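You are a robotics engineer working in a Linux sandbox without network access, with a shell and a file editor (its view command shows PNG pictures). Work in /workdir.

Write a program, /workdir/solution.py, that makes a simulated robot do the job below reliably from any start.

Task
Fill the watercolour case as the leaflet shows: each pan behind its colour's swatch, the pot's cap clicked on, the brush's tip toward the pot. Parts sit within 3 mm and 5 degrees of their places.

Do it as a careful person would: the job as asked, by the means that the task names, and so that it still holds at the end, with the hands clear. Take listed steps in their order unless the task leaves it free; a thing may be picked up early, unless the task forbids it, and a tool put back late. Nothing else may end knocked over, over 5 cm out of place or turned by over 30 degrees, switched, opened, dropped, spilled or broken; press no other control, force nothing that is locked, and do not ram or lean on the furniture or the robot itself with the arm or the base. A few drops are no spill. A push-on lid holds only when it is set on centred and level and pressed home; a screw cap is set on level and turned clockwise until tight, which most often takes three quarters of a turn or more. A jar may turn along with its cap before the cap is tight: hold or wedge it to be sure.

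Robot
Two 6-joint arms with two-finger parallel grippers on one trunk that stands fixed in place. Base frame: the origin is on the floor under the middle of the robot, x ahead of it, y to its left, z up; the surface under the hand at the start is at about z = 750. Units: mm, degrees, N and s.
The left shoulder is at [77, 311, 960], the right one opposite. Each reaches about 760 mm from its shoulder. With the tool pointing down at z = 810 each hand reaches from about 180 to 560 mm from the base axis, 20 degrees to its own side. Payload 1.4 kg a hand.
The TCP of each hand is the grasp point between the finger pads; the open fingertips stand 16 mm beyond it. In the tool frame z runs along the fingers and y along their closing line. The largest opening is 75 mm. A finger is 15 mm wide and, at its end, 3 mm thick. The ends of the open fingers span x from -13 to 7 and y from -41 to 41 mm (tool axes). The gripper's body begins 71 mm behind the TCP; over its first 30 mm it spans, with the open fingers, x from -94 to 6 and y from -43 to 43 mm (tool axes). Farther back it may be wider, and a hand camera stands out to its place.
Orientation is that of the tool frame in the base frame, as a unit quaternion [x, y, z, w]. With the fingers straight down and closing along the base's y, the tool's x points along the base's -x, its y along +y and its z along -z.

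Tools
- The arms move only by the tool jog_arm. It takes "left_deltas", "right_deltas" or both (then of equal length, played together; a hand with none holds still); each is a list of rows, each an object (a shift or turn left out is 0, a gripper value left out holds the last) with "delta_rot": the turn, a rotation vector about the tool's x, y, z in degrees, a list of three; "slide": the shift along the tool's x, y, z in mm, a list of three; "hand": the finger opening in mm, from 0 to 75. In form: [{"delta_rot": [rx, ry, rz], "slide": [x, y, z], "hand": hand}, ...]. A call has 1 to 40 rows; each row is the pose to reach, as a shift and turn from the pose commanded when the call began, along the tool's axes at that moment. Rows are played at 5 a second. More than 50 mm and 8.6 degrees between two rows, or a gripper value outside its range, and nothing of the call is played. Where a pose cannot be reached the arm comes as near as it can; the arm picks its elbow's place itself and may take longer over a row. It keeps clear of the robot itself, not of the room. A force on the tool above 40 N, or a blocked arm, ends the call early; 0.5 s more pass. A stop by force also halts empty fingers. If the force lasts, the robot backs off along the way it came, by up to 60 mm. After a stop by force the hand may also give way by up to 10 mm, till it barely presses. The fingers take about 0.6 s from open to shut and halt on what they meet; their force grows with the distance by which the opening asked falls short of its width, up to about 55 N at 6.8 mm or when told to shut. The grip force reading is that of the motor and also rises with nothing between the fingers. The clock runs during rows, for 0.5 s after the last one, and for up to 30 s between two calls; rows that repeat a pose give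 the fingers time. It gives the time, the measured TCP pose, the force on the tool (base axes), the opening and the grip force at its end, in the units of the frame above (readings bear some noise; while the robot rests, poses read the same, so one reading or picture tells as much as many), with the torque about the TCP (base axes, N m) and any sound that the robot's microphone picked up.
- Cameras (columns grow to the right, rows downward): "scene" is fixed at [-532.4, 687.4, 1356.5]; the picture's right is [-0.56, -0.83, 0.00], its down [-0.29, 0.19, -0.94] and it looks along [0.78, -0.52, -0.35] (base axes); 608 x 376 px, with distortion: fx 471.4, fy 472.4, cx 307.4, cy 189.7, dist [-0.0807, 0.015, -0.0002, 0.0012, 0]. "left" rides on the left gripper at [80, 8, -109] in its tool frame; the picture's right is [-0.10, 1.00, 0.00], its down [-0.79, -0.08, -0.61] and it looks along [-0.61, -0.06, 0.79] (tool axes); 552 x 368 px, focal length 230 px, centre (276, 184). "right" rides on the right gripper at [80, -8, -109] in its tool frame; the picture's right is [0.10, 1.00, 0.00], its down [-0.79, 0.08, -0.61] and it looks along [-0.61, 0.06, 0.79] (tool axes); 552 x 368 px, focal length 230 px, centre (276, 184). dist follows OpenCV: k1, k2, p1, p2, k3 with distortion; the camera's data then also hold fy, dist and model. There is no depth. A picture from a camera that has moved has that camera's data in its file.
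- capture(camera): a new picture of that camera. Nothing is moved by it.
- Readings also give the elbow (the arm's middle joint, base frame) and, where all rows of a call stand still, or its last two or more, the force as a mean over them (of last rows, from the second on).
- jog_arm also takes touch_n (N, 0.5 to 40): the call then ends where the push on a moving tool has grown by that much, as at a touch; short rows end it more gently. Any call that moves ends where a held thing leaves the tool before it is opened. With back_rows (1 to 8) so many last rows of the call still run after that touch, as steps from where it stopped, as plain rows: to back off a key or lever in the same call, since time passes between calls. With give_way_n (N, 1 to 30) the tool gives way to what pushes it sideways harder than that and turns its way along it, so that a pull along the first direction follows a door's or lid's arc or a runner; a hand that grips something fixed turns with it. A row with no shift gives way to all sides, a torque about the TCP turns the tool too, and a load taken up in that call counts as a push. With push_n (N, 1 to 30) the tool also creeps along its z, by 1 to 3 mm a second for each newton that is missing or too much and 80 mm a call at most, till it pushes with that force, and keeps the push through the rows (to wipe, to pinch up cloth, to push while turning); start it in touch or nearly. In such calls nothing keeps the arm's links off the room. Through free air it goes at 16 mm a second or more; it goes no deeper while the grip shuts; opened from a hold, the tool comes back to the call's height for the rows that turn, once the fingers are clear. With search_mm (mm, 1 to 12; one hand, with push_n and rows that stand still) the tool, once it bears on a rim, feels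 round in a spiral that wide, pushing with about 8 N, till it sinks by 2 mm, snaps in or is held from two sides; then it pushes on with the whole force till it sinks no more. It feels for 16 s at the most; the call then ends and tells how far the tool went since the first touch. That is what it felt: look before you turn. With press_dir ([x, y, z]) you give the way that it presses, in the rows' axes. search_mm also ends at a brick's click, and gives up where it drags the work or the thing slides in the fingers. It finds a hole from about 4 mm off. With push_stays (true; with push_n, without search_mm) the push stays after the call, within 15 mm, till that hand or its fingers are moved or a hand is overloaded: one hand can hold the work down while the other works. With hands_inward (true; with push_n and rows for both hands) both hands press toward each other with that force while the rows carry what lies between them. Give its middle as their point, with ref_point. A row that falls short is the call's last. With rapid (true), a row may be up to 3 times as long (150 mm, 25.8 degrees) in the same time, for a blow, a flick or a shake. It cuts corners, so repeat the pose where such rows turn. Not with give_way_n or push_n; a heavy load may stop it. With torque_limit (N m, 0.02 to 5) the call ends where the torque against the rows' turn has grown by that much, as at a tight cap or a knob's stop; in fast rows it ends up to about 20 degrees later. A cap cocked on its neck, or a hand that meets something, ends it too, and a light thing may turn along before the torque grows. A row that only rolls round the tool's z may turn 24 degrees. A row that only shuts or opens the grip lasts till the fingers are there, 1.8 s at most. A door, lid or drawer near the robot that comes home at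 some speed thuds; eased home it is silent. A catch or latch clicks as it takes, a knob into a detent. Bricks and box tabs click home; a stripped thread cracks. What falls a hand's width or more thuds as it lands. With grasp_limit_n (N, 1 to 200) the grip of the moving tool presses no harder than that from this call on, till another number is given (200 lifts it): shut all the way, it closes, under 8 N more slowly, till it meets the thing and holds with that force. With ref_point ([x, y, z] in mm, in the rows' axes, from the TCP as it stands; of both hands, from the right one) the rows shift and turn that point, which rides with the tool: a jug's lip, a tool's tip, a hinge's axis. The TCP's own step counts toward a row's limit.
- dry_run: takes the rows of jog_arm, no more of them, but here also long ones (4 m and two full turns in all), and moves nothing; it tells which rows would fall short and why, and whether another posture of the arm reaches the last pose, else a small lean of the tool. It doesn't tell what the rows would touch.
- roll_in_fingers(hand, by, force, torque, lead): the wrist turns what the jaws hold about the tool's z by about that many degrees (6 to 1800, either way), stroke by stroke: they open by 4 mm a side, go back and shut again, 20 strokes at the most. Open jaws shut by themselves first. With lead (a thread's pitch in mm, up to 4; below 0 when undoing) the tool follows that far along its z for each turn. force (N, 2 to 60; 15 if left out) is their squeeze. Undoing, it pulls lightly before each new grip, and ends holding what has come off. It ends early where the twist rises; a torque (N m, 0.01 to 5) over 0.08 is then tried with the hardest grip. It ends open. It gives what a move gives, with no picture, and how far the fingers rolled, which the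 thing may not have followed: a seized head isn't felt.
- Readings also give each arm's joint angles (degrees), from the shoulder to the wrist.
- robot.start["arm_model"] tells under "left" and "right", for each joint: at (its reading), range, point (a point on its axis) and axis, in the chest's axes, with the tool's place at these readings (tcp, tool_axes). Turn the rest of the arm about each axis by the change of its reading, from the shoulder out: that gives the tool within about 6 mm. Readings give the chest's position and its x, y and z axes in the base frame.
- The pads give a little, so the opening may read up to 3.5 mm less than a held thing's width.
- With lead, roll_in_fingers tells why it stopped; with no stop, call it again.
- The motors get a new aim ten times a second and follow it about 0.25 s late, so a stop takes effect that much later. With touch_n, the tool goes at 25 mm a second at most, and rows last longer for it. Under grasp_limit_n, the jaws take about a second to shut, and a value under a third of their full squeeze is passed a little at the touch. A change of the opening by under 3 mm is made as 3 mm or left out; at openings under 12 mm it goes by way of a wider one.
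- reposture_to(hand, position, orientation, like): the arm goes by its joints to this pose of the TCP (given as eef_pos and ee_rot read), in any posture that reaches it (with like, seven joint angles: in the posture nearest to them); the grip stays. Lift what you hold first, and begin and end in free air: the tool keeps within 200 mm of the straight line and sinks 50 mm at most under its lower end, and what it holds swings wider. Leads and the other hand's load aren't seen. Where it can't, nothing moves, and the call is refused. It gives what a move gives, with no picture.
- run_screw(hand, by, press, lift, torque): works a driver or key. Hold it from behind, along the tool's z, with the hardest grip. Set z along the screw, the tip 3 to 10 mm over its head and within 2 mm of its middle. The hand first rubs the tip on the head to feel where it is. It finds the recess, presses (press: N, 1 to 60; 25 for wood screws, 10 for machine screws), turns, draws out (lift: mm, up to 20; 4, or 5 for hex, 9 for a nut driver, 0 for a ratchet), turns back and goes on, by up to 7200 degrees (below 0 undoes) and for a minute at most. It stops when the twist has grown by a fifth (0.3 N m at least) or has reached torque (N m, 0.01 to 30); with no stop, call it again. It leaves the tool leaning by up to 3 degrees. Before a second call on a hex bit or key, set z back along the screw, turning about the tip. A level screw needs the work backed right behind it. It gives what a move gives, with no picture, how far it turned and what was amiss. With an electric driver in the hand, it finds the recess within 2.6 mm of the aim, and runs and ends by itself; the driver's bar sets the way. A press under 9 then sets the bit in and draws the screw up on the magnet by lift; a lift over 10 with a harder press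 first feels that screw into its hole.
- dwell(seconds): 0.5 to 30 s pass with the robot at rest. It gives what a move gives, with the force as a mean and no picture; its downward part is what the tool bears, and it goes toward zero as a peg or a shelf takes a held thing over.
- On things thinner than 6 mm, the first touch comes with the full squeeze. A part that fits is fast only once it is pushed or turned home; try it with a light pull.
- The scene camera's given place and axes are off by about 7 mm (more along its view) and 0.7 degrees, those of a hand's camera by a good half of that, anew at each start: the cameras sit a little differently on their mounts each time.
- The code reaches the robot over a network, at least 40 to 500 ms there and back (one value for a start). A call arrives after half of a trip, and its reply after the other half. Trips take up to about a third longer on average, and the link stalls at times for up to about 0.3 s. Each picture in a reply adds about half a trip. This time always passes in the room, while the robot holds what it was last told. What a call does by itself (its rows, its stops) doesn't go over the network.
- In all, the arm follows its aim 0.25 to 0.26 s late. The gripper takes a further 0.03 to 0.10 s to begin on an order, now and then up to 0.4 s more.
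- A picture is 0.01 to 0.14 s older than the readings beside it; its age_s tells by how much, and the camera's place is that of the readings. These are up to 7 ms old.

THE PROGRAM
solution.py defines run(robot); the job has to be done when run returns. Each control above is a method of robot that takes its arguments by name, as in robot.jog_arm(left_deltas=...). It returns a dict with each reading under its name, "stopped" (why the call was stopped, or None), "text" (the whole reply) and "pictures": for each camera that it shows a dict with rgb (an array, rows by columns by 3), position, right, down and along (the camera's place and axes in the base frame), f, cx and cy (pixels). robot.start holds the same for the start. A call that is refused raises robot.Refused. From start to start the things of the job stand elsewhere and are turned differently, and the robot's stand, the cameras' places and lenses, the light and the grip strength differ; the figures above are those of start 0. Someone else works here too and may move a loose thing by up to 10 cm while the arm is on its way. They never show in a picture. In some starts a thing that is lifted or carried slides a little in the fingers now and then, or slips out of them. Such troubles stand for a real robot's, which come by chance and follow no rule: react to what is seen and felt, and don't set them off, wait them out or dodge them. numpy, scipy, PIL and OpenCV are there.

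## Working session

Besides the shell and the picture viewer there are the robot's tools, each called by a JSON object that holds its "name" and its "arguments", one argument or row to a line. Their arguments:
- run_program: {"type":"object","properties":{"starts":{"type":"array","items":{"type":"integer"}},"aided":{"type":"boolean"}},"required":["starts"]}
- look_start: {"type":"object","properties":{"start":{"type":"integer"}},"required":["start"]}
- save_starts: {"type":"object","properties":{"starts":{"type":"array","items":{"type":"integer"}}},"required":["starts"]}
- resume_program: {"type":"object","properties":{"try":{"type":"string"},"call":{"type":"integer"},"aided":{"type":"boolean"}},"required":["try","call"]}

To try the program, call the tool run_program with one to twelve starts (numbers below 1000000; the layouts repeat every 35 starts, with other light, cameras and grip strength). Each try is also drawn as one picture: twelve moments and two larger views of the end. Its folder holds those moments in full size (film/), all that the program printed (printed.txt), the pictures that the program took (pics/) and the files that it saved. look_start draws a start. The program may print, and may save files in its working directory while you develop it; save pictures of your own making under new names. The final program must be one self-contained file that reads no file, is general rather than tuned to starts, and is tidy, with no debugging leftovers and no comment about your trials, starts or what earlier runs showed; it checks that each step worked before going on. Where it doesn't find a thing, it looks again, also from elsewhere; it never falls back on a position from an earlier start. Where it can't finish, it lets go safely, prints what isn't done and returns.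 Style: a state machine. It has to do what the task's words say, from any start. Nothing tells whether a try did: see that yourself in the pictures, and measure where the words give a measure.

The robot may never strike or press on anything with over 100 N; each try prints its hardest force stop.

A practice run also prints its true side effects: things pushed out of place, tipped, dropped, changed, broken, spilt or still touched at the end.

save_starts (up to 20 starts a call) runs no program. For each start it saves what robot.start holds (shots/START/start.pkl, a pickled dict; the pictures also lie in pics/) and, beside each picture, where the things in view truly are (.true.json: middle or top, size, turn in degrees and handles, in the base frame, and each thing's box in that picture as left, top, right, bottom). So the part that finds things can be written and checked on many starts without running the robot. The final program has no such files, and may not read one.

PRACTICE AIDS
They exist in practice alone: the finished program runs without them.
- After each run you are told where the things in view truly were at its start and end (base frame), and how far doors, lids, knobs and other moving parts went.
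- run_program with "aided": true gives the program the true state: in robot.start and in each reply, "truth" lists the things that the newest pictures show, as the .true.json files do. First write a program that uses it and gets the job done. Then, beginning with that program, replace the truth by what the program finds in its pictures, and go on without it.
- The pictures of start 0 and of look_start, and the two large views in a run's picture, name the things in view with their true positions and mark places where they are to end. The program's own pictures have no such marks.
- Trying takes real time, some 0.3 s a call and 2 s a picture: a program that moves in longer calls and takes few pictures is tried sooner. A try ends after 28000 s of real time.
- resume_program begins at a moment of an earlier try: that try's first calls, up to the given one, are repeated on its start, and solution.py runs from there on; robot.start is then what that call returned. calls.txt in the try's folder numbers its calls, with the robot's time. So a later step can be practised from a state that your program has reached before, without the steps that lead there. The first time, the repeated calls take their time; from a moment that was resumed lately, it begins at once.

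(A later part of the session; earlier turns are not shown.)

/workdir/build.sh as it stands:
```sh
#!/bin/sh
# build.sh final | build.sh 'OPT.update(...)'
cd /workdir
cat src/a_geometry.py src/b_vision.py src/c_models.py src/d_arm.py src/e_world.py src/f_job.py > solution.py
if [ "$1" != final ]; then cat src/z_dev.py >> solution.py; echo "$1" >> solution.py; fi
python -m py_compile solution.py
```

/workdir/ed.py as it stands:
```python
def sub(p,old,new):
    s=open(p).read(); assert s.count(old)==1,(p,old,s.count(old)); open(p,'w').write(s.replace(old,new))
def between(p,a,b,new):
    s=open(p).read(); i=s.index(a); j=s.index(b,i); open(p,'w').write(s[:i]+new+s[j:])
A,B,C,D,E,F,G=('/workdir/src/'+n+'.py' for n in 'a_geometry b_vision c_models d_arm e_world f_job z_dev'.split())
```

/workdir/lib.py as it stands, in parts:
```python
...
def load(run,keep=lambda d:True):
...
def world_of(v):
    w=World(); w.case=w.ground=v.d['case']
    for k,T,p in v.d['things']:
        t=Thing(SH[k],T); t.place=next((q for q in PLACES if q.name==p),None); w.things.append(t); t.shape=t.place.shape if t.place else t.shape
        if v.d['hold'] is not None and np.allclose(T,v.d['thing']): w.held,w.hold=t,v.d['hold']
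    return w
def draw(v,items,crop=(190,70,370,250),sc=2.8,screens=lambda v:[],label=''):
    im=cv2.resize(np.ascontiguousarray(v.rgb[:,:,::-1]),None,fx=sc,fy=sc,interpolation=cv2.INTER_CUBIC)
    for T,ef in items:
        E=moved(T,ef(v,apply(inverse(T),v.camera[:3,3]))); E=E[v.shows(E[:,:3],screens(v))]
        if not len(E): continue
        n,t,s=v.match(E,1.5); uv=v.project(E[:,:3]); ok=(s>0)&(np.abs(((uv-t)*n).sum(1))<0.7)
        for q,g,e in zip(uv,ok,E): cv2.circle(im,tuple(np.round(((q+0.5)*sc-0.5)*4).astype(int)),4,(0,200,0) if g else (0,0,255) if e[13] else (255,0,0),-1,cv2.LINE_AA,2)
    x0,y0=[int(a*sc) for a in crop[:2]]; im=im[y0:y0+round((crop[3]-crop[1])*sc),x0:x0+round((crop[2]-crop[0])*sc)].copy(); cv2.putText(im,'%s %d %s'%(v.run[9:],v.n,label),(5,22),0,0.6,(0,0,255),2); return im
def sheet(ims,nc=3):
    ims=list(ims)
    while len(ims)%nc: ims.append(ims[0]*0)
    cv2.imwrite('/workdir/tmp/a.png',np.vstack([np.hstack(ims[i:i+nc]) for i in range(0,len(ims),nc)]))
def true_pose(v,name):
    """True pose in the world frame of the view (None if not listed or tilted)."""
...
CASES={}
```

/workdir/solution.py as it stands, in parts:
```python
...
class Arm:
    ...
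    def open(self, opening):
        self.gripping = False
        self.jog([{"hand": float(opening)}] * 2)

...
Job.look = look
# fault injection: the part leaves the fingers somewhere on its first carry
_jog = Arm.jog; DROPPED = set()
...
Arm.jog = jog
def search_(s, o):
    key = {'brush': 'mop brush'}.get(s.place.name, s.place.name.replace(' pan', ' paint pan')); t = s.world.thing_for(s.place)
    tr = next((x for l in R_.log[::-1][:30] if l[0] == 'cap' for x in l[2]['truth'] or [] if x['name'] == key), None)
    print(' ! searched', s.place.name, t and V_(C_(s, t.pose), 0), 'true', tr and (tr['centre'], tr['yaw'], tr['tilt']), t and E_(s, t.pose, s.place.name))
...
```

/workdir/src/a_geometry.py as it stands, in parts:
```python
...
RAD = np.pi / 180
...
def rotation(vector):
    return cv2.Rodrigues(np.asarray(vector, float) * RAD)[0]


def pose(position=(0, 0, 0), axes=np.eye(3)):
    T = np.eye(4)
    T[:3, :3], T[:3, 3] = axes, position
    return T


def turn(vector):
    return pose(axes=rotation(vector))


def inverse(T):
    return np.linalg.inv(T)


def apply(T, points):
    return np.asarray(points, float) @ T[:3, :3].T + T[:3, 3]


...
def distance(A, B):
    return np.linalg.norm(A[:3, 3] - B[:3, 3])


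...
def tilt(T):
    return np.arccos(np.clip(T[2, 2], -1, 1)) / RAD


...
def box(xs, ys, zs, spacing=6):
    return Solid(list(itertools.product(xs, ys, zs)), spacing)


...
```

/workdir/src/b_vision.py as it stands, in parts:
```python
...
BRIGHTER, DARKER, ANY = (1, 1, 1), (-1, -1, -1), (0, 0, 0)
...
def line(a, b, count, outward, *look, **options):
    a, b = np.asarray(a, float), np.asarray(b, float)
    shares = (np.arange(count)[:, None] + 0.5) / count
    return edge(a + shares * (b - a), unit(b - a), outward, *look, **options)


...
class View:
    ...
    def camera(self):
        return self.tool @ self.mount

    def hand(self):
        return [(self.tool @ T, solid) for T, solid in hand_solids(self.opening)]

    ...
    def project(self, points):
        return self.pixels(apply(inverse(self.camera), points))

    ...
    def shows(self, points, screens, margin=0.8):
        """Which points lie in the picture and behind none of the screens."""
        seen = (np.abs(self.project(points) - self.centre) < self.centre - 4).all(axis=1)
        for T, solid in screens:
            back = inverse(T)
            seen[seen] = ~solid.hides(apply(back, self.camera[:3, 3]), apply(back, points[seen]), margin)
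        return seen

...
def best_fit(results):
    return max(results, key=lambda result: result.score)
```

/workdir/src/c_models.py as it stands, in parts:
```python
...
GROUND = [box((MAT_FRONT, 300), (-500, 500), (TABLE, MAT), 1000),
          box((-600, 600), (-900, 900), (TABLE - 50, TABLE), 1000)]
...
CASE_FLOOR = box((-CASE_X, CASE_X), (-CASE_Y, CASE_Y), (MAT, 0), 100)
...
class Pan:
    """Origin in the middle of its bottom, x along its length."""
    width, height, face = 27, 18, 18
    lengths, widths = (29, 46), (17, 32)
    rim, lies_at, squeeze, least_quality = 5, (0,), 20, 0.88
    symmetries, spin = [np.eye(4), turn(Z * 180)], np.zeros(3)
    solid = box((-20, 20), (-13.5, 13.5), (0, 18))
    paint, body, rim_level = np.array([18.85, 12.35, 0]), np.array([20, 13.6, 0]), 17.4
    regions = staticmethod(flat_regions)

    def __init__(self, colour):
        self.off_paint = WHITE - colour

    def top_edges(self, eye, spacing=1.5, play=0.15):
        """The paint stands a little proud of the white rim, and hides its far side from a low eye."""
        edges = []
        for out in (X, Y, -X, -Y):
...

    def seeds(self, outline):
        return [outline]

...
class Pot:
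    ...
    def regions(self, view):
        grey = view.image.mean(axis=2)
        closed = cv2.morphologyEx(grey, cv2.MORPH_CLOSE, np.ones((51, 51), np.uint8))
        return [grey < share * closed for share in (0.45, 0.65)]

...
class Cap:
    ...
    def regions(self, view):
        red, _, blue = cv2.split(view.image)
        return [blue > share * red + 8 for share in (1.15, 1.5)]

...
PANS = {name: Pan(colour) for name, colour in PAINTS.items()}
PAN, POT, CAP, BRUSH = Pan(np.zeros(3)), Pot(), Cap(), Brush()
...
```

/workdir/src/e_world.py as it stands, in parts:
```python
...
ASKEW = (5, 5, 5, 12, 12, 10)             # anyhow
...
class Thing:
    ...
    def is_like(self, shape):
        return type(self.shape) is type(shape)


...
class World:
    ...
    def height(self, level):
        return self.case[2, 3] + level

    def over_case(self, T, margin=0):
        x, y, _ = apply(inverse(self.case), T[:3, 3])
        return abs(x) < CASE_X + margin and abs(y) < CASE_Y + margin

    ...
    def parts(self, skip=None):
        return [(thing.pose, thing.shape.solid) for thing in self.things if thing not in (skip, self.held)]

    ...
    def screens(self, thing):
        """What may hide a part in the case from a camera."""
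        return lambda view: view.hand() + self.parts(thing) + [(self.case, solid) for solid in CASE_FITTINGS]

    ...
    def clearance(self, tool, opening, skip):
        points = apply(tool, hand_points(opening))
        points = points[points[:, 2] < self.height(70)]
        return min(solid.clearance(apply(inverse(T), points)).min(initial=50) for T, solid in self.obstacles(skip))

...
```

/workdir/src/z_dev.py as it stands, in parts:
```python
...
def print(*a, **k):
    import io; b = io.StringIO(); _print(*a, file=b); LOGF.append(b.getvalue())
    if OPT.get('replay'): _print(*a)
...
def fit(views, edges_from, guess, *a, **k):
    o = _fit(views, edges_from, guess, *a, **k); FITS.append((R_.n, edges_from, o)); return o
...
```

```bash
cd /workdir && python - <<'EOF'
from ed import *
s=open(G).read(); i=s.index('# fault injection'); j=s.index('def search_(')
open(G,'w').write(s[:i]+s[j:])
EOF
./build.sh pass; grep -c INJECT solution.py; cat tmp/z2.py; grep -h "INJECTED\|searched" runs/016_start8*/log.txt | cut -c1-170 | head -70
```

```text
0
exec(open('/workdir/lib.py').read())
ims=[]
for run,name,n0,n1 in (('016_start80','beige pan',112,121),('016_start80','orange pan',225,260),('016_start81','red pan',222,228),('016_start81','teal pan',535,545),('016_start81','purple pan',415,480),('016_start81','beige pan',128,140)):
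    best=None
    for n,v in load(run,lambda d:n0<=d['n']<=n1).items():
        t=[x for x in v.truth or [] if x['name']==name.replace(' pan',' paint pan')]
        if t and (best is None or v.d['state']=='search' and best[0].d['state']!='search'): best=v,t[0]
    if not best: print('none',run,name); continue
    v,t=best; print(run,v.n,v.d['state'],t)
    ims.append(draw(v,[(T,PAN.edges) for k,T,p in v.d['things'] if not p and k in PANS],crop=(0,0,552,290),sc=1.2,label=name))
sheet(ims,2)
put: INJECTED drop at [-94 17 27]
 ! searched yellow pan [-142 -5 -15 -11 -1 167] true ([378.0, -5.0, 765.0], -104.0, 20) err[-1.0 0.5 -2.0] TILT20
put: INJECTED drop at [-30 213 26]
 ! searched beige pan [-15 3 25 -2 -1 180] true ([462.0, 245.0, 769.0], -89.0, 0) err[42.5 -242.3 33.2]
put: INJECTED drop at [48 -99 27]
put: INJECTED drop at [46 183 26]
put: INJECTED drop at [53 -45 28]
 ! searched yellow pan [31 -96 3 8 -13 46] true ([549.0, -147.0, 783.0], -40.0, 20) err[0.7 -0.7 -2.8] TILT20
put: INJECTED drop at [10 127 28]
put: INJECTED drop at [24 50 27]
 ! searched orange pan [28 -8 6 -1 1 4] true ([520.0, -66.0, 783.0], -74.0, 0) err[-1.5 0.6 0.8]
put: INJECTED drop at [104 156 26]
 ! searched red pan [20 19 11 -1 -1 0] true ([583.0, 173.0, 769.0], -73.0, 180) err[-124.5 -191.6 20.0] TILT180
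put: INJECTED drop at [-98 92 77]
put: INJECTED drop at [20 -84 29]
 ! searched purple pan [-72 -26 27 2 -2 1] true ([534.0, -159.0, 783.0], 106.0, 19) err[-94.1 75.5 21.8] TILT19
put: INJECTED drop at [60 214 29]
 ! searched blue pan [81 247 -9 0 0 164] true ([514.0, 194.0, 769.0], -93.0, 0) err[-0.5 -0.4 0.0]
put: INJECTED drop at [-9 -32 27]
 ! searched teal pan [-54 48 13 0 0 0] true ([515.0, -136.0, 785.0], -70.0, 55) err[-61.9 122.5 5.1] TILT55
```

```bash
cd /workdir && cat > tmp/d1.py <<'EOF'
exec(open('/workdir/lib.py').read())
from collections import defaultdict
def centre(v,t):
    c=CASES[v.run]; C=pose((*c['centre'][:2],768.6),rotation(Z*(c['yaw']+90)))
    return apply(v.d['case']@inverse(C),t['centre'])
D=defaultdict(list)
for run in ('016_start80','016_start81'):
    for n,v in load(run).items():
        true_pose(v,'brush')
        if not v.anchored: continue
        for t in v.truth or []:
            if 'pan' in t['name'] and v.d['hold'] is None:
                c=centre(v,t); loc=apply(inverse(v.d['case']),c)
                if (t['tilt']>8 or loc[2]>11) and v.shows(c[None],v.hand()).all() and np.linalg.norm(c-v.camera[:3,3])<300:
                    D[run,t['name'],tuple(np.round(np.array(t['centre'])/3).astype(int)),round(t['tilt']/5)].append((n,v,c,t))
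ims=[]; keep=[]
for k,l in D.items():
    if len(l)<2: continue
    n,v,c,t=l[0]; print(k[:2],t['centre'],t['yaw'],t['tilt'],len(l),[x[0] for x in l][:8])
    for n,v,c,t in (l[0],l[len(l)//2],l[-1]):
        u=v.project(c); s=v.focal/apply(inverse(v.camera),c)[2]
        im=cv2.getRectSubPix(np.ascontiguousarray(v.rgb[:,:,::-1]),(int(80*s),int(80*s)),tuple(map(float,u))); im=cv2.resize(im,(200,200),interpolation=cv2.INTER_CUBIC); cv2.putText(im,'%s %d t%d'%(v.run[-2:],n,t['tilt']),(3,14),0,0.45,(0,0,255),1); ims.append(im)
    keep+=[(k[0],k[1],n,c,t['tilt']) for n,v,c,t in l]
pickle.dump(keep,open('/workdir/tmp/tumbled.pkl','wb'))
sheet(ims,6)
EOF
OMP_NUM_THREADS=1 timeout 500 python tmp/d1.py
```

```text
('016_start80', 'yellow paint pan') [378.0, -5.0, 765.0] -104.0 20 5 [75, 79, 81, 83, 85]
('016_start80', 'orange paint pan') [554.0, -189.0, 769.0] 84.0 180 63 [232, 245, 267, 269, 278, 280, 282, 291]
('016_start81', 'yellow paint pan') [549.0, -147.0, 783.0] -40.0 20 9 [54, 56, 58, 60, 62, 64, 66, 68]
('016_start81', 'yellow paint pan') [490.0, 59.0, 783.0] -70.0 0 55 [143, 164, 181, 183, 185, 187, 189, 204]
('016_start81', 'orange paint pan') [520.0, -66.0, 783.0] -74.0 0 5 [181, 183, 185, 187, 189]
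('016_start81', 'red paint pan') [583.0, 173.0, 769.0] -73.0 180 6 [225, 486, 501, 503, 505, 507]
('016_start81', 'purple paint pan') [534.0, -159.0, 783.0] 106.0 19 27 [443, 445, 447, 449, 451, 456, 458, 460]
('016_start81', 'teal paint pan') [515.0, -136.0, 785.0] -70.0 55 14 [536, 538, 540, 542, 544, 549, 551, 553]
```

View /workdir/tmp/a.png

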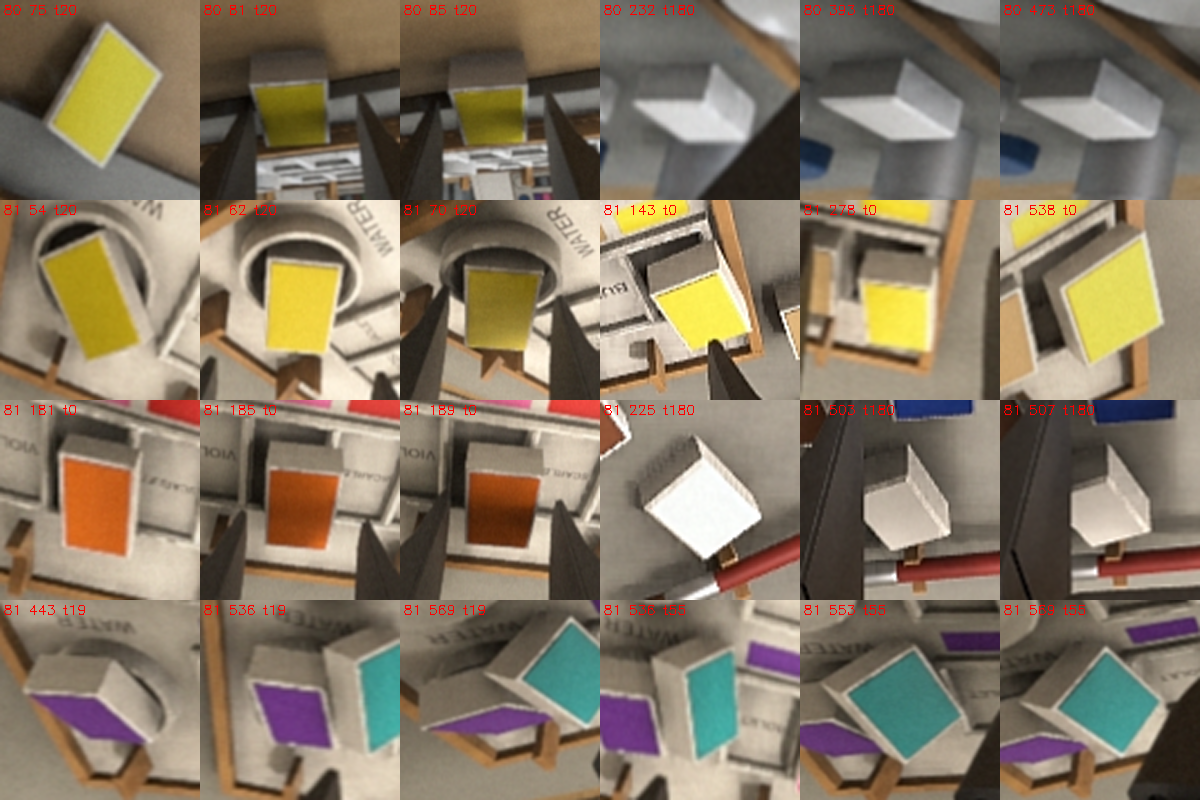

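```bash
cd /workdir && python -c "import cv2;print(cv2.__version__)"; cat > tmp/new1.py <<'EOF'
class TumbledPan(Pan):
    """A pan that lies anyhow, seen as a plain box."""
    least_quality = 0.75
    half, middle = np.array([20, 13.6, 9]), Z * 9
    over = pose(Z * 18) @ turn(X * 180)

    def edges(self, view, eye):
        edges, eye = [], eye - self.middle
        for a, b in itertools.permutations((X, Y, Z, -X, -Y, -Z), 2):
            heights = [eye @ out - self.half @ abs(out) for out in (a, b)]
            if a @ b == 0 and heights[0] > max(heights[1], 0):
                middle, along = self.middle + self.half * (a + b), np.cross(a, b) * (self.half - 2)
                edges.append(line(middle - along, middle + along, int(np.linalg.norm(along)), b, ANY, play=0.5))
        return np.vstack(edges)

    def faces(self):
        corners = np.array([(1, 1, 1), (1, -1, 1), (-1, -1, 1), (-1, 1, 1)])
        yield corners * self.paint + self.face * Z
        for shift in range(3):
            yield np.roll(corners, shift, axis=1) * self.half + self.middle
TUMBLED = TumbledPan(np.zeros(3))


def patches(view, shape):
    for mask in shape.regions(view):
        contours, family = cv2.findContours(mask.astype(np.uint8), cv2.RETR_CCOMP, cv2.CHAIN_APPROX_NONE)
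        for k, contour in enumerate(contours):
            if family[0, k, 3] < 0 and 30 < len(contour) < 900:
                hull = cv2.convexHull(contour)
                if cv2.contourArea(contour) > 0.6 * cv2.contourArea(hull):
                    yield hull

def tumbled_seeds(view):
    halo = np.array([(1, 0), (-1, 0), (0, 1), (0, -1)]) * 1.5
    lens = np.array([[view.focal, 0, view.centre[0]], [0, view.focal, view.centre[1]], [0, 0, 1]])
    found=[]
    for hull in patches(view, TUMBLED):
        hull = cv2.convexHull((hull + halo).reshape(-1, 2).astype(np.float32))
        quad = cv2.approxPolyN(hull, 4).reshape(-1, 2).astype(float)
        if len(quad) != 4 or cv2.contourArea(hull) < 0.88 * cv2.contourArea(quad.astype(np.float32)) or any(np.abs(quad.mean(0)-q.mean(0)).max()<1 for q in found): continue
        found.append(quad)
        for face, first in itertools.product(TUMBLED.faces(), (0, 1)):
            _, turns, shifts, errors = cv2.solvePnPGeneric(face, np.roll(quad, first, axis=0), lens, None, flags=cv2.SOLVEPNP_IPPE)
            for vector, shift, error in zip(turns, shifts, errors):
                if error < 1.5:
                    yield view.camera @ pose(shift.ravel(), rotation(vector.ravel() / RAD))

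def discover(world, views, log=None):
    views=[v for v in views]
    solids=[(world.ground, s) for s in GROUND]+[(world.case, CASE_FLOOR)]+world.parts()
    def free(T, margin):
        pts=apply(T, np.vstack([PAN.solid.corners, TUMBLED.middle]))
        return min(s.clearance(apply(inverse(P), pts)).min() for P, s in solids) > -margin and pts[:, 2].min() < world.height(30)
    seeds=[T for v in views for T in tumbled_seeds(v)]; n0=len(seeds)
    seeds=[T for T in seeds if free(T, 15) and all(distance(T, v.camera) < 330 for v in views) and all(distance(T@pose(TUMBLED.middle), t.pose@pose(TUMBLED.middle))>15 for t in world.things)]
    res=[fit(views, TUMBLED.edges, T, (12,12,12,12,12,12), reaches=(12,8,5,3,2), screens=world.screens(None)) for T in seeds]
    res=[r for r in res if free(r.pose, 3) and r.support>0.5]
    return n0,len(seeds),sorted(res,key=lambda r:-r.score)
EOF
cat > tmp/d2.py <<'EOF'
exec(open('/workdir/lib.py').read()); exec(open('/workdir/tmp/new1.py').read())
def centre(v,t):
    c=CASES[v.run]; C=pose((*c['centre'][:2],768.6),rotation(Z*(c['yaw']+90)))
    return apply(v.d['case']@inverse(C),t['centre'])
ims=[]
for run in sys.argv[1:]:
    V=load(run,lambda d:d['state'] in('search',) and d['anchored']); ns=sorted(V)
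    for a,b in zip(ns,ns[1:]):
        if b-a>3 or V[a].cam!=V[b].cam: continue
        va,vb=V[a],V[b]; true_pose(va,'brush'); w=world_of(va)
        tr={t['name']:(centre(va,t),t) for v in (va,vb) for t in v.truth if 'pan' in t['name']}
        w.things=[t for t in w.things if t.place or not t.is_like(PAN) or (not w.over_case(t.pose) and tilt(t.pose)<3)]
        lost=[(k,t['tilt']) for k,(c,t) in tr.items() if all(np.linalg.norm(c-apply(th.pose,Z*9))>8 for th in w.things) and all(v.shows(c[None],v.hand()).all() and np.linalg.norm(c-v.camera[:3,3])<330 for v in (va,vb))]
        t0=time.time(); n0,n1,res=discover(w,[va,vb]); print(run,a,b,'seeds',n0,n1,'%.1fs'%(time.time()-t0),'lost',lost)
        taken=[]
        for r in res:
            c=apply(r.pose,Z*9)
            if any(np.linalg.norm(c-x)<12 for x in taken) or len(taken)>=3: continue
            taken.append(c); k=min(tr,key=lambda k:np.linalg.norm(tr[k][0]-c)); e=np.linalg.norm(tr[k][0]-c)
            print('     q%.2f s%.2f sc%.2f tilt%3.0f'%(r.quality,r.support,r.score,tilt(r.pose)),'%s t%d err %.1f'%(k,tr[k][1]['tilt'],e) if e<8 else 'PHANTOM')
EOF
OMP_NUM_THREADS=1 timeout 550 python tmp/d2.py 016_start80 016_start81 2>&1 | head -90
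```

```text
4.12.0
016_start81 54 56 seeds 808 113 4.1s lost [('yellow paint pan', 20)]
     q0.84 s0.61 sc0.74 tilt 93 PHANTOM
     q0.78 s0.66 sc0.74 tilt101 PHANTOM
     q0.81 s0.58 sc0.72 tilt 96 PHANTOM
016_start81 56 58 seeds 765 136 4.6s lost [('yellow paint pan', 20)]
     q0.93 s0.52 sc0.88 tilt 52 PHANTOM
     q0.78 s0.78 sc0.63 tilt 86 PHANTOM
     q0.69 s0.52 sc0.61 tilt 87 PHANTOM
016_start81 536 538 seeds 854 186 6.5s lost [('yellow paint pan', 0), ('purple paint pan', 19), ('teal paint pan', 55)]
     q0.71 s0.61 sc0.64 tilt 50 PHANTOM
     q0.72 s0.64 sc0.63 tilt 53 PHANTOM
     q0.68 s1.09 sc0.59 tilt 87 PHANTOM
```

```bash
cd /workdir && cat > tmp/d3.py <<'EOF'
exec(open('/workdir/lib.py').read()); exec(open('/workdir/tmp/new1.py').read())
K=pickle.load(open('/workdir/tmp/tumbled.pkl','rb'))
sel={'016_start80':[75,81,232,245,267,280,393],'016_start81':[54,56,58,143,181,225,486,443,445,536,538]}
ims=[]
for run,ns in sel.items():
    V=load(run,lambda d:d['n'] in ns)
    for r_,name,n,c,t in K:
        if r_!=run or n not in ns or (name.startswith('yellow') and t==0 and n!=143): continue
        v=V[n]; S=list(tumbled_seeds(v)); d=np.array([np.linalg.norm(apply(T,Z*9)-c) for T in S]); near=[S[k] for k in np.flatnonzero(d<30)]
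        res=[fit([v],TUMBLED.edges,T,(12,)*6,reaches=(6,4,3,2)) for T in near]
        b=best_fit(res) if res else None
        print(run,n,name,t,'seeds',len(S),np.sort(d)[:4].round(0),b and 'q%.2f s%.2f sc%.2f tilt %.0f err %.1f'%(b.quality,b.support,b.score,tilt(b.pose),np.linalg.norm(apply(b.pose,Z*9)-c)))
        u=np.clip(v.project(c),(50,50),(500,316)).astype(int); ims.append(draw(v,[(b.pose,TUMBLED.edges)] if b else [],crop=(u[0]-50,u[1]-50,u[0]+50,u[1]+50),sc=2))
sheet(ims,6)
EOF
OMP_NUM_THREADS=1 timeout 550 python tmp/d3.py 2>&1 | head -90
```

```text
016_start80 75 yellow paint pan 20 seeds 372 [19. 19. 30. 31.] q0.83 s0.83 sc0.68 tilt 80 err 62.4
016_start80 81 yellow paint pan 20 seeds 217 [ 5.  9. 21. 25.] q0.72 s0.72 sc0.58 tilt 90 err 39.7
016_start80 232 orange paint pan 180 seeds 417 [ 7. 20. 25. 35.] q0.52 s0.52 sc0.48 tilt 53 err 11.0
016_start80 245 orange paint pan 180 seeds 307 [20. 30. 39. 44.] q0.62 s0.59 sc0.50 tilt 62 err 37.9
016_start80 267 orange paint pan 180 seeds 341 [25. 36. 46. 51.] q0.61 s0.57 sc0.52 tilt 62 err 40.6
016_start80 280 orange paint pan 180 seeds 358 [18. 24. 29. 31.] q0.49 s0.49 sc0.43 tilt 56 err 32.9
016_start80 393 orange paint pan 180 seeds 364 [ 9. 10. 25. 26.] q0.50 s0.50 sc0.42 tilt 158 err 8.3
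016_start81 54 yellow paint pan 20 seeds 521 [ 8.  9. 32. 35.] q0.66 s0.66 sc0.64 tilt 72 err 10.9
016_start81 56 yellow paint pan 20 seeds 287 [25. 33. 40. 42.] q0.56 s0.56 sc0.51 tilt 88 err 43.8
016_start81 58 yellow paint pan 20 seeds 478 [ 5. 10. 14. 14.] q0.85 s0.58 sc0.77 tilt 57 err 21.4
016_start81 143 yellow paint pan 0 seeds 490 [ 7. 14. 20. 22.] q0.70 s0.68 sc0.67 tilt 88 err 41.8
016_start81 181 orange paint pan 0 seeds 470 [17. 19. 21. 22.] q0.90 s0.90 sc0.82 tilt 174 err 12.8
016_start81 225 red paint pan 180 seeds 447 [16. 26. 39. 44.] q0.88 s0.88 sc0.84 tilt 177 err 6.7
016_start81 486 red paint pan 180 seeds 298 [32. 36. 59. 64.] None
016_start81 443 purple paint pan 19 seeds 458 [ 8. 11. 13. 20.] q0.46 s0.46 sc0.45 tilt 79 err 13.5
016_start81 445 purple paint pan 19 seeds 438 [11. 24. 24. 27.] q0.56 s0.56 sc0.49 tilt 79 err 8.1
016_start81 536 purple paint pan 19 seeds 437 [ 8. 11. 11. 12.] q0.58 s0.52 sc0.55 tilt 107 err 30.3
016_start81 538 purple paint pan 19 seeds 417 [16. 25. 26. 30.] q0.65 s0.65 sc0.60 tilt 60 err 33.8
016_start81 536 teal paint pan 55 seeds 437 [15. 16. 20. 24.] q0.62 s0.62 sc0.56 tilt 91 err 34.9
016_start81 538 teal paint pan 55 seeds 417 [18. 19. 22. 26.] q0.65 s0.65 sc0.60 tilt 60 err 9.0
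```

View /workdir/tmp/a.png

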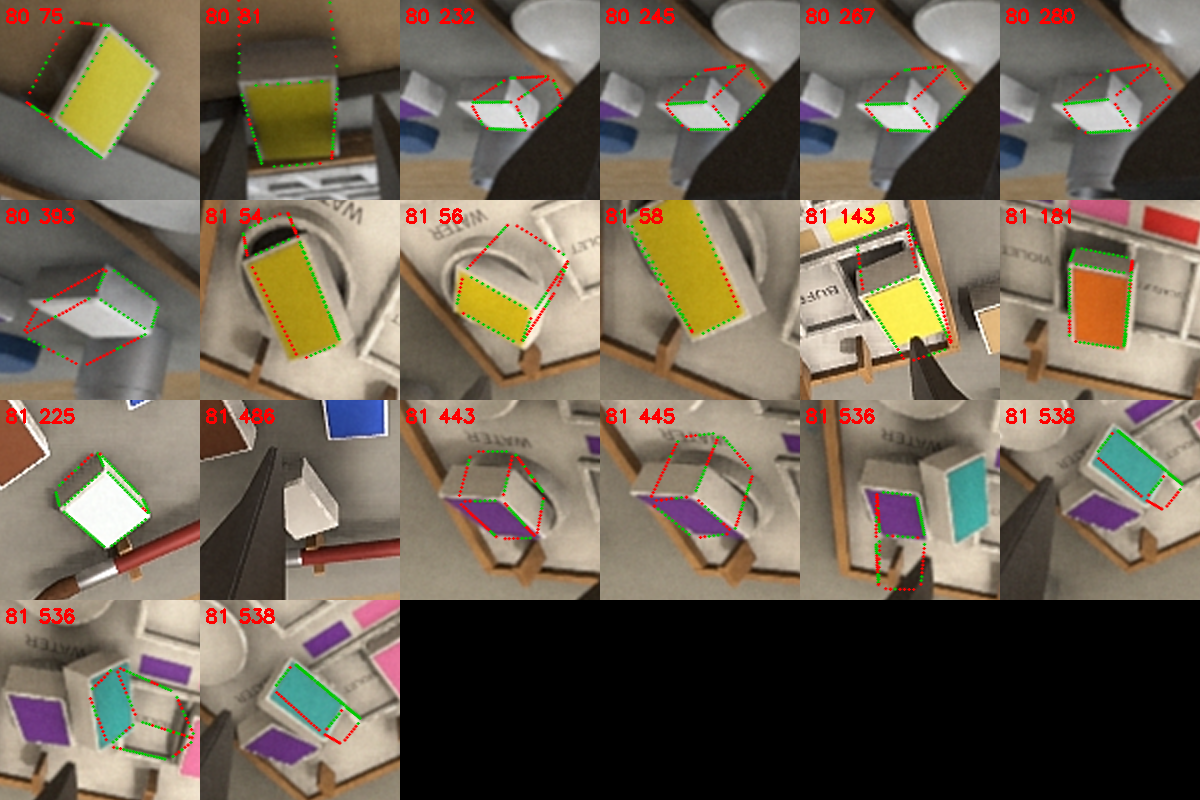

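```bash
cd /workdir && python - <<'EOF'
from ed import *
N='/workdir/tmp/new1.py'
between(N,'    def faces(self):','TUMBLED = ','''    def faces(self):
        """Each kind of face as its pose, z outward, and its half sizes."""
        yield pose(Z * self.face), self.paint
        for shift in range(3):
            axes = np.roll(np.eye(3), shift, axis=1)
            yield pose(self.middle + self.half * axes[:, 2], axes), self.half @ axes * (X + Y)
''')
between(N,'        for face, first in','def discover','''        if cv2.contourArea(quad.astype(np.float32), oriented=True) < 0: quad = quad[::-1]
        for (face, half), first in itertools.product(TUMBLED.faces(), (0, 1)):
            _, turns, shifts, errors = cv2.solvePnPGeneric(half * [(1, 1, 0), (1, -1, 0), (-1, -1, 0), (-1, 1, 0)], np.roll(quad, first, axis=0), lens, None, flags=cv2.SOLVEPNP_IPPE)
            for vector, shift, error in zip(turns, shifts, errors):
                if error < 1.5:
                    yield view.camera @ pose(shift.ravel(), rotation(vector.ravel() / RAD)) @ inverse(face)

''')
EOF
OMP_NUM_THREADS=1 timeout 550 python tmp/d3.py 2>&1 | head -90
```

```text
016_start80 75 yellow paint pan 20 seeds 757 [19. 19. 30. 31.] q0.83 s0.83 sc0.68 tilt 80 err 62.4
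016_start80 81 yellow paint pan 20 seeds 444 [ 5.  9. 17. 21.] q0.81 s0.81 sc0.68 tilt 23 err 4.1
016_start80 232 orange paint pan 180 seeds 843 [ 7. 20. 25. 35.] q0.52 s0.52 sc0.48 tilt 53 err 11.0
016_start80 245 orange paint pan 180 seeds 622 [18. 20. 26. 30.] q0.91 s0.88 sc0.74 tilt 5 err 15.2
016_start80 267 orange paint pan 180 seeds 696 [ 7. 20. 25. 35.] q0.87 s0.82 sc0.70 tilt 4 err 11.0
016_start80 280 orange paint pan 180 seeds 721 [18. 24. 26. 26.] q0.85 s0.85 sc0.74 tilt 5 err 17.0
016_start80 393 orange paint pan 180 seeds 747 [2. 9. 9. 9.] q0.72 s0.72 sc0.68 tilt 4 err 10.8
016_start81 54 yellow paint pan 20 seeds 1047 [ 8.  9. 24. 24.] q0.82 s0.82 sc0.80 tilt 21 err 7.7
016_start81 56 yellow paint pan 20 seeds 582 [24. 25. 30. 33.] q0.65 s0.65 sc0.60 tilt 29 err 50.8
016_start81 58 yellow paint pan 20 seeds 967 [ 5. 10. 14. 14.] q0.87 s0.73 sc0.84 tilt 20 err 16.5
016_start81 143 yellow paint pan 0 seeds 988 [ 7.  7. 14. 20.] q0.77 s0.77 sc0.72 tilt 119 err 18.7
016_start81 181 orange paint pan 0 seeds 960 [ 8. 10. 11. 17.] q0.90 s0.90 sc0.82 tilt 174 err 12.8
016_start81 225 red paint pan 180 seeds 908 [ 6. 10. 11. 12.] q0.88 s0.88 sc0.84 tilt 177 err 6.7
016_start81 486 red paint pan 180 seeds 625 [22. 25. 26. 32.] q0.48 s0.48 sc0.44 tilt 56 err 29.1
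016_start81 443 purple paint pan 19 seeds 933 [ 8. 11. 13. 20.] q0.46 s0.46 sc0.45 tilt 79 err 13.5
016_start81 445 purple paint pan 19 seeds 898 [11. 24. 24. 27.] q0.56 s0.56 sc0.49 tilt 79 err 8.1
016_start81 536 purple paint pan 19 seeds 894 [ 8. 10. 11. 11.] q0.81 s0.81 sc0.69 tilt 103 err 9.1
016_start81 538 purple paint pan 19 seeds 857 [16. 21. 25. 25.] q0.65 s0.65 sc0.60 tilt 60 err 33.8
016_start81 536 teal paint pan 55 seeds 894 [ 4. 14. 15. 16.] q0.61 s0.61 sc0.57 tilt 82 err 37.5
016_start81 538 teal paint pan 55 seeds 857 [18. 19. 22. 26.] q0.65 s0.65 sc0.60 tilt 60 err 9.0
```

View /workdir/tmp/a.png

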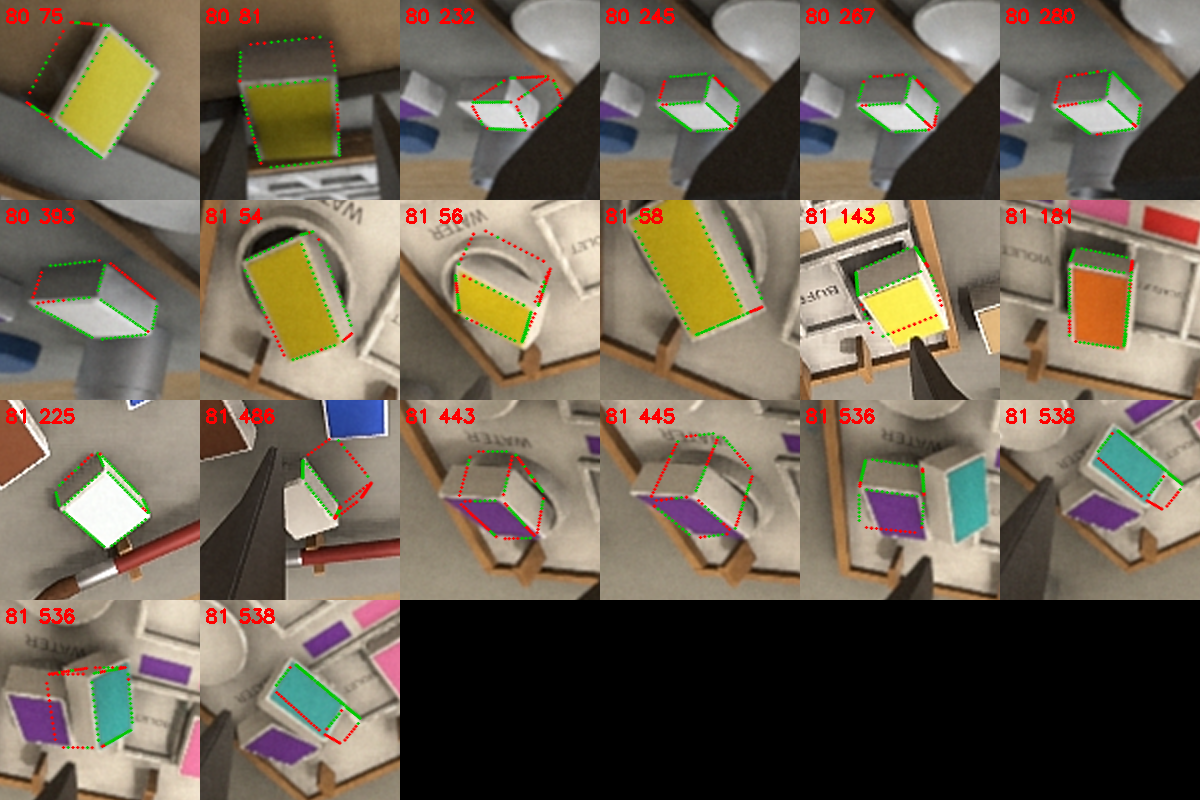

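```bash
cd /workdir && cp -r src src_v1 && python - <<'EOF'
from ed import *
between(C,'    def edges(self, view, eye):\n        edges, facing = [self.top_edges','    def seeds(self, outline)','''    def edges(self, view, eye):
        """The paint's outline with the box's silhouette, or all edges of the box where the paint does not show."""
        paint_shows = eye[2] > self.face + 8
        edges = [self.top_edges(eye)] * int(paint_shows)
        for near, far in itertools.permutations((X, Y, Z, -X, -Y, -Z), 2):
            over_near, over_far = ((eye - self.middle) @ out - self.half @ abs(out) for out in (near, far))
            if near @ far or over_near < max(over_far, 0) or paint_shows and (near[2] or far[2] > 0 or over_far > 0):
                continue
            middle, along = self.middle + self.half * (near + far), np.cross(near, far) * (self.half - 2)
            edges.append(line(middle - along, middle + along, 12, far, ANY, 0.7 if far[2] else 1,
                              sure=not paint_shows, play=0.15 if paint_shows else 0.5))
        return np.vstack(edges)

    def faces(self):
        """The corners of the paint, the bottom, a side and an end, clockwise as seen from outside."""
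        corners = np.array([(1, 1, 1), (1, -1, 1), (-1, -1, 1), (-1, 1, 1)])
        return [corners * self.paint + Z * self.face] + [
            apply(T, np.roll(corners, shift, axis=1) * self.half + self.middle)
            for shift, T in ((0, self.overturned), (1, np.eye(4)), (2, np.eye(4)),
                             (1, self.overturned), (2, self.overturned))]

''')
sub(C,'''    paint, body, rim_level = np.array([18.85, 12.35, 0]), np.array([20, 13.6, 0]), 17.4
''','''    middle, half, overturned = Z * 9, np.array([20, 13.6, 9]), pose(Z * 18) @ turn(X * 180)
    paint, rim_level = np.array([18.85, 12.35, 0]), 17.4
''')
EOF
cat > tmp/new1.py <<'EOF'
def patches(view, shape):
    for mask in shape.regions(view):
        contours, family = cv2.findContours(mask.astype(np.uint8), cv2.RETR_CCOMP, cv2.CHAIN_APPROX_NONE)
        for k, contour in enumerate(contours):
            if family[0, k, 3] < 0 and 30 < len(contour) < 900:
                hull = cv2.convexHull(contour)
                if cv2.contourArea(contour) > 0.6 * cv2.contourArea(hull):
                    halo = np.array([(1, 0), (-1, 0), (0, 1), (0, -1)]) * 1.5
                    yield cv2.convexHull((hull + halo).reshape(-1, 2).astype(np.float32)).reshape(-1, 2)

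def quad_rays(view):
    rays = []
    for hull in patches(view, PAN):
        quad = cv2.approxPolyN(hull, 4).reshape(-1, 2).astype(np.float32)
        if len(quad) == 4 and cv2.contourArea(hull) > 0.85 * cv2.contourArea(quad):
            rays.append(view.rays(quad[::int(np.sign(cv2.contourArea(quad, oriented=True)))]))
    return np.reshape(rays, (-1, 4, 3))

def tumbled_poses(first, second):
    a, b = quad_rays(first)[:, None], quad_rays(second)
    b = np.concatenate([np.roll(b, k, axis=1) for k in range(4)])[None]
    eye, base = first.camera[:3, 3], second.camera[:3, 3] - first.camera[:3, 3]
    across = np.cross(a, b)
    area = np.square(across).sum(axis=-1) + 1e-9
    corners = eye + a * ((np.cross(base, b) * across).sum(axis=-1) / area)[..., None]
    poses = []
    for quad in corners[(np.abs(across @ base) / np.sqrt(area)).max(axis=-1) < 4]:
        for face, k in itertools.product(PAN.faces(), (0, 1)):
            face = np.roll(face, k, axis=0)
            R, miss = Rotation.align_vectors(quad - quad.mean(axis=0), face - face.mean(axis=0))
            if miss < 8:
                poses.append((miss,pose(quad.mean(axis=0), R.as_matrix()) @ pose(-face.mean(axis=0))))
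    return [T for _, T in sorted(poses,key=lambda p:p[0])]

def discover(world, views, shape):
    solids=[(world.ground, s) for s in GROUND]+[(world.case, CASE_FLOOR)]+world.parts()
    def free(T, margin):
        pts=apply(T, np.vstack([PAN.solid.corners, PAN.middle]))
        return min(s.clearance(apply(inverse(P), pts)).min() for P, s in solids) > -margin and pts[:, 2].min() < world.height(30)
    seeds=tumbled_poses(*views); n0=len(seeds)
    seeds=[T for T in seeds if free(T, 7)]
    res=[fit(views, shape.edges, T, ASKEW, reaches=(6,4,3,2,2), screens=world.screens(None)) for T in seeds]
    res=[r for r in res if free(r.pose, 3) and r.support>0.5]
    return n0,len(seeds),sorted(res,key=lambda r:-r.score)
EOF
cat > tmp/d2.py <<'EOF'
exec(open('/workdir/lib.py').read()); exec(open('/workdir/tmp/new1.py').read())
def centre(v,t):
    c=CASES[v.run]; C=pose((*c['centre'][:2],768.6),rotation(Z*(c['yaw']+90)))
    return apply(v.d['case']@inverse(C),t['centre'])
ims=[]
P={'016_start80':[(75,79,'yellow'),(75,81,'yellow'),(232,267,'orange'),(232,393,'orange'),(280,393,'orange')],'016_start81':[(54,56,'yellow'),(56,58,'yellow'),(143,181,'yellow'),(181,183,'orange'),(225,486,'red'),(225,503,'red'),(443,456,'purple'),(443,536,'purple'),(536,538,'teal'),(536,538,'purple'),(538,553,'teal')]}
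for run,pairs in P.items():
    V=load(run,lambda d:any(d['n'] in p for p in pairs))
    for a,b,name in pairs:
        va,vb=V[a],V[b]; true_pose(va,'brush'); w=world_of(va); w.held=None
        tr={t['name']:(centre(va,t),t) for v in (va,vb) for t in v.truth if 'pan' in t['name']}
        w.things=[t for t in w.things if t.place or not t.is_like(PAN) or (not w.over_case(t.pose) and tilt(t.pose)<3)]
        t0=time.time(); n0,n1,res=discover(w,[va,vb],PANS[name]); print(run,a,b,name,'t',tr[name+' paint pan'][1]['tilt'],'base %.0f'%distance(va.camera,vb.camera),'seeds',n0,n1,'%.1fs'%(time.time()-t0))
        taken=[]
        for r in res:
            c=apply(r.pose,Z*9)
            if any(np.linalg.norm(c-x)<12 and abs(t-tilt(r.pose))<30 for x,t in taken) or len(taken)>=3: continue
            taken.append((c,tilt(r.pose))); k=min(tr,key=lambda k:np.linalg.norm(tr[k][0]-c)); e=np.linalg.norm(tr[k][0]-c)
            print('     q%.2f s%.2f sc%.2f tilt%4.0f'%(r.quality,r.support,r.score,tilt(r.pose)),'%s t%d err %.1f'%(k,tr[k][1]['tilt'],e) if e<8 else 'PHANTOM')
EOF
OMP_NUM_THREADS=1 timeout 550 python tmp/d2.py 2>&1 | head -90
```

```text
016_start80 75 79 yellow t 20 base 167 seeds 46 12 0.5s
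     q0.77 s1.54 sc0.66 tilt  21 yellow paint pan t20 err 1.5
     q0.68 s1.21 sc0.62 tilt 160 yellow paint pan t20 err 1.1
     q0.36 s0.61 sc0.36 tilt 137 PHANTOM
016_start80 75 81 yellow t 20 base 197 seeds 28 4 0.3s
     q0.66 s1.17 sc0.57 tilt 160 yellow paint pan t20 err 1.7
     q0.68 s1.35 sc0.52 tilt  24 yellow paint pan t20 err 1.6
016_start80 232 267 orange t 180 base 3 seeds 4 2 158.6s
016_start80 232 393 orange t 180 base 61 seeds 35 10 3.9s
     q0.69 s1.36 sc0.65 tilt 177 orange paint pan t180 err 2.2
     q0.49 s0.97 sc0.45 tilt   2 orange paint pan t180 err 1.9
016_start80 280 393 orange t 180 base 55 seeds 44 4 10.9s
016_start81 54 56 yellow t 20 base 119 seeds 75 51 2.7s
     q0.98 s1.96 sc0.86 tilt  22 yellow paint pan t20 err 0.7
     q0.59 s0.84 sc0.57 tilt  90 yellow paint pan t20 err 5.7
     q0.65 s0.81 sc0.57 tilt  97 PHANTOM
016_start81 56 58 yellow t 20 base 78 seeds 35 21 2.8s
     q0.98 s1.81 sc0.87 tilt  21 yellow paint pan t20 err 0.6
016_start81 143 181 yellow t 0 base 139 seeds 116 56 1.4s
     q0.75 s0.84 sc0.67 tilt  84 pink paint pan t0 err 6.6
     q0.46 s0.53 sc0.45 tilt  77 yellow paint pan t0 err 6.0
016_start81 181 183 orange t 0 base 66 seeds 112 65 3.2s
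     q1.00 s2.00 sc0.87 tilt   1 orange paint pan t0 err 0.9
     q0.79 s1.41 sc0.73 tilt 175 orange paint pan t0 err 1.5
     q0.55 s0.67 sc0.53 tilt  93 orange paint pan t0 err 3.7
016_start81 225 486 red t 180 base 54 seeds 142 107 2.6s
     q0.97 s0.76 sc0.91 tilt  19 PHANTOM
     q0.64 s1.24 sc0.59 tilt  90 PHANTOM
     q0.60 s0.65 sc0.57 tilt  63 PHANTOM
016_start81 225 503 red t 180 base 71 seeds 100 63 1.6s
     q0.58 s0.70 sc0.54 tilt 107 PHANTOM
     q0.51 s0.91 sc0.52 tilt  91 PHANTOM
     q0.51 s1.02 sc0.45 tilt 106 PHANTOM
016_start81 443 456 purple t 19 base 35 seeds 25 10 5.0s
     q0.95 s1.89 sc0.77 tilt  19 purple paint pan t19 err 1.4
     q0.80 s1.46 sc0.75 tilt 160 purple paint pan t19 err 3.4
     q0.42 s0.74 sc0.38 tilt  64 PHANTOM
016_start81 443 536 purple t 19 base 106 seeds 59 35 1.5s
     q0.92 s1.84 sc0.74 tilt  19 purple paint pan t19 err 1.8
     q0.48 s0.76 sc0.43 tilt 168 PHANTOM
016_start81 536 538 teal t 55 base 100 seeds 179 85 3.3s
     q0.95 s1.89 sc0.78 tilt  20 purple paint pan t19 err 0.3
     q0.99 s1.99 sc0.77 tilt  57 teal paint pan t55 err 1.3
     q0.81 s0.57 sc0.65 tilt  90 PHANTOM
016_start81 536 538 purple t 19 base 100 seeds 179 85 3.2s
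     q0.95 s1.89 sc0.78 tilt  20 purple paint pan t19 err 0.3
     q1.00 s2.00 sc0.77 tilt  56 teal paint pan t55 err 1.4
     q0.79 s0.56 sc0.66 tilt  90 PHANTOM
016_start81 538 553 teal t 55 base 80 seeds 60 50 1.5s
     q1.00 s2.00 sc0.79 tilt  55 teal paint pan t55 err 0.9
     q0.85 s1.70 sc0.70 tilt  19 purple paint pan t19 err 1.0
     q0.72 s1.44 sc0.66 tilt 120 teal paint pan t55 err 3.4
```

```bash
cd /workdir && python - <<'EOF'
import glob,re,numpy as np
L=[]
for f in sorted(glob.glob('runs/01[3456]*/log.txt')):
    for blk in open(f).read().split('== ')[1:]:
        if blk.startswith('PICK'):
            m=re.findall(r'miss \[([^\]]*)\]',blk)
            if len(m)>1: L.append((f[5:-8],blk.split('#')[0],len(m),np.array(m[-1].split(),float),'pick:' in blk))
M=np.array([l[3] for l in L]); print(len(L),np.bincount([l[2] for l in L]),np.percentile(np.abs(M),[50,90,98],axis=0).round(1))
for l in L:
    if (np.abs(l[3])>(2,1.5,1.5)).any(): print(l)
EOF
```

```text
360 [  0   0   9 241  48  62] [[ 0.6  0.5  0.6]
 [ 1.6  1.3  1.5]
 [ 2.1  1.8 15.6]]
('013_start17', 'PICK yellow pan ', 5, array([-0.5,  1.6, -2.4]), False)
('013_start17', 'PICK orange pan ', 5, array([ 1.2,  0.6, -2.3]), False)
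('013_start2', 'PICK beige pan ', 5, array([-1.5,  1.6,  0.4]), False)
('013_start22', 'PICK water pot ', 5, array([ 7.1,  1.6, -9.2]), False)
('014_start17', 'PICK pink pan ', 5, array([-1.2,  1.4, -1.7]), False)
('014_start18', 'PICK blue pan ', 2, array([-0.3, -1.6, 16. ]), True)
('014_start25', 'PICK red pan ', 5, array([-0.6,  0.1, -2.3]), False)
('015_start103', 'PICK teal pan ', 5, array([-0.4,  1.5, -1.8]), False)
('015_start103', 'PICK pot cap ', 5, array([-0.1, -1.8,  0.4]), False)
('015_start75', 'PICK water pot ', 5, array([-0.5,  1.1, -2.2]), False)
('015_start77', 'PICK brown pan ', 5, array([ 0.5, -1.3, -1.8]), False)
('015_start78', 'PICK orange pan ', 5, array([ 0.4, -0.5, -1.6]), False)
('015_start79', 'PICK pot cap ', 5, array([ 0.5, -1.8, -0.2]), False)
('016_start80', 'PICK beige pan ', 2, array([ 0. , -2.8, 14.5]), True)
('016_start80', 'PICK beige pan ', 5, array([-1.3,  0.5,  5.4]), True)
('016_start80', 'PICK orange pan ', 5, array([0.9, 0. , 2.2]), True)
('016_start80', 'PICK orange pan ', 5, array([-0.9, -0.1,  1.8]), True)
('016_start80', 'PICK orange pan ', 5, array([-1.7,  0. ,  2.6]), True)
('016_start80', 'PICK orange pan ', 5, array([-1.3, -1.4,  1.8]), True)
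('016_start80', 'PICK orange pan ', 5, array([-0.7, -0.3,  1.7]), True)
('016_start80', 'PICK red pan ', 5, array([ 0.1, -0.4,  1.7]), True)
('016_start80', 'PICK red pan ', 5, array([0.8, 2.3, 1.5]), True)
('016_start80', 'PICK red pan ', 5, array([-1. ,  0.4,  2.1]), True)
('016_start80', 'PICK red pan ', 5, array([ 2.5, -0.3,  1.1]), True)
('016_start81', 'PICK beige pan ', 5, array([2.3, 0.6, 3.3]), True)
('016_start81', 'PICK red pan ', 5, array([ 0.9, -0.6, -2.2]), False)
('016_start81', 'PICK red pan ', 2, array([ 2.1,  0.1, 17. ]), True)
('016_start81', 'PICK red pan ', 5, array([ 4.1,  0.8, -1.5]), True)
('016_start81', 'PICK red pan ', 4, array([0.2, 1.3, 1.6]), True)
('016_start81', 'PICK red pan ', 2, array([ 1.6,  0.5, 19.4]), True)
('016_start81', 'PICK red pan ', 2, array([ 0.2,  0.9, 15.9]), True)
('016_start81', 'PICK red pan ', 2, array([ 0.9, -2.4, 16.2]), True)
('016_start81', 'PICK red pan ', 2, array([-18. ,  16.9,  27.4]), True)
('016_start81', 'PICK pink pan ', 5, array([-1.9, -0.4,  3.4]), True)
('016_start81', 'PICK pink pan ', 5, array([-3.3,  1.8,  6.3]), True)
('016_start81', 'PICK purple pan ', 5, array([ 0.9, -0.4, -2. ]), True)
('016_start81', 'PICK purple pan ', 5, array([2.4, 1.5, 1.2]), True)
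('016_start81', 'PICK teal pan ', 5, array([ 0.2, -2. ,  1.4]), True)
('016_start81', 'PICK teal pan ', 2, array([-1.9, -0.2, 17.3]), True)
('016_start81', 'PICK teal pan ', 2, array([ 1.3, -0.3, 18.1]), True)
```

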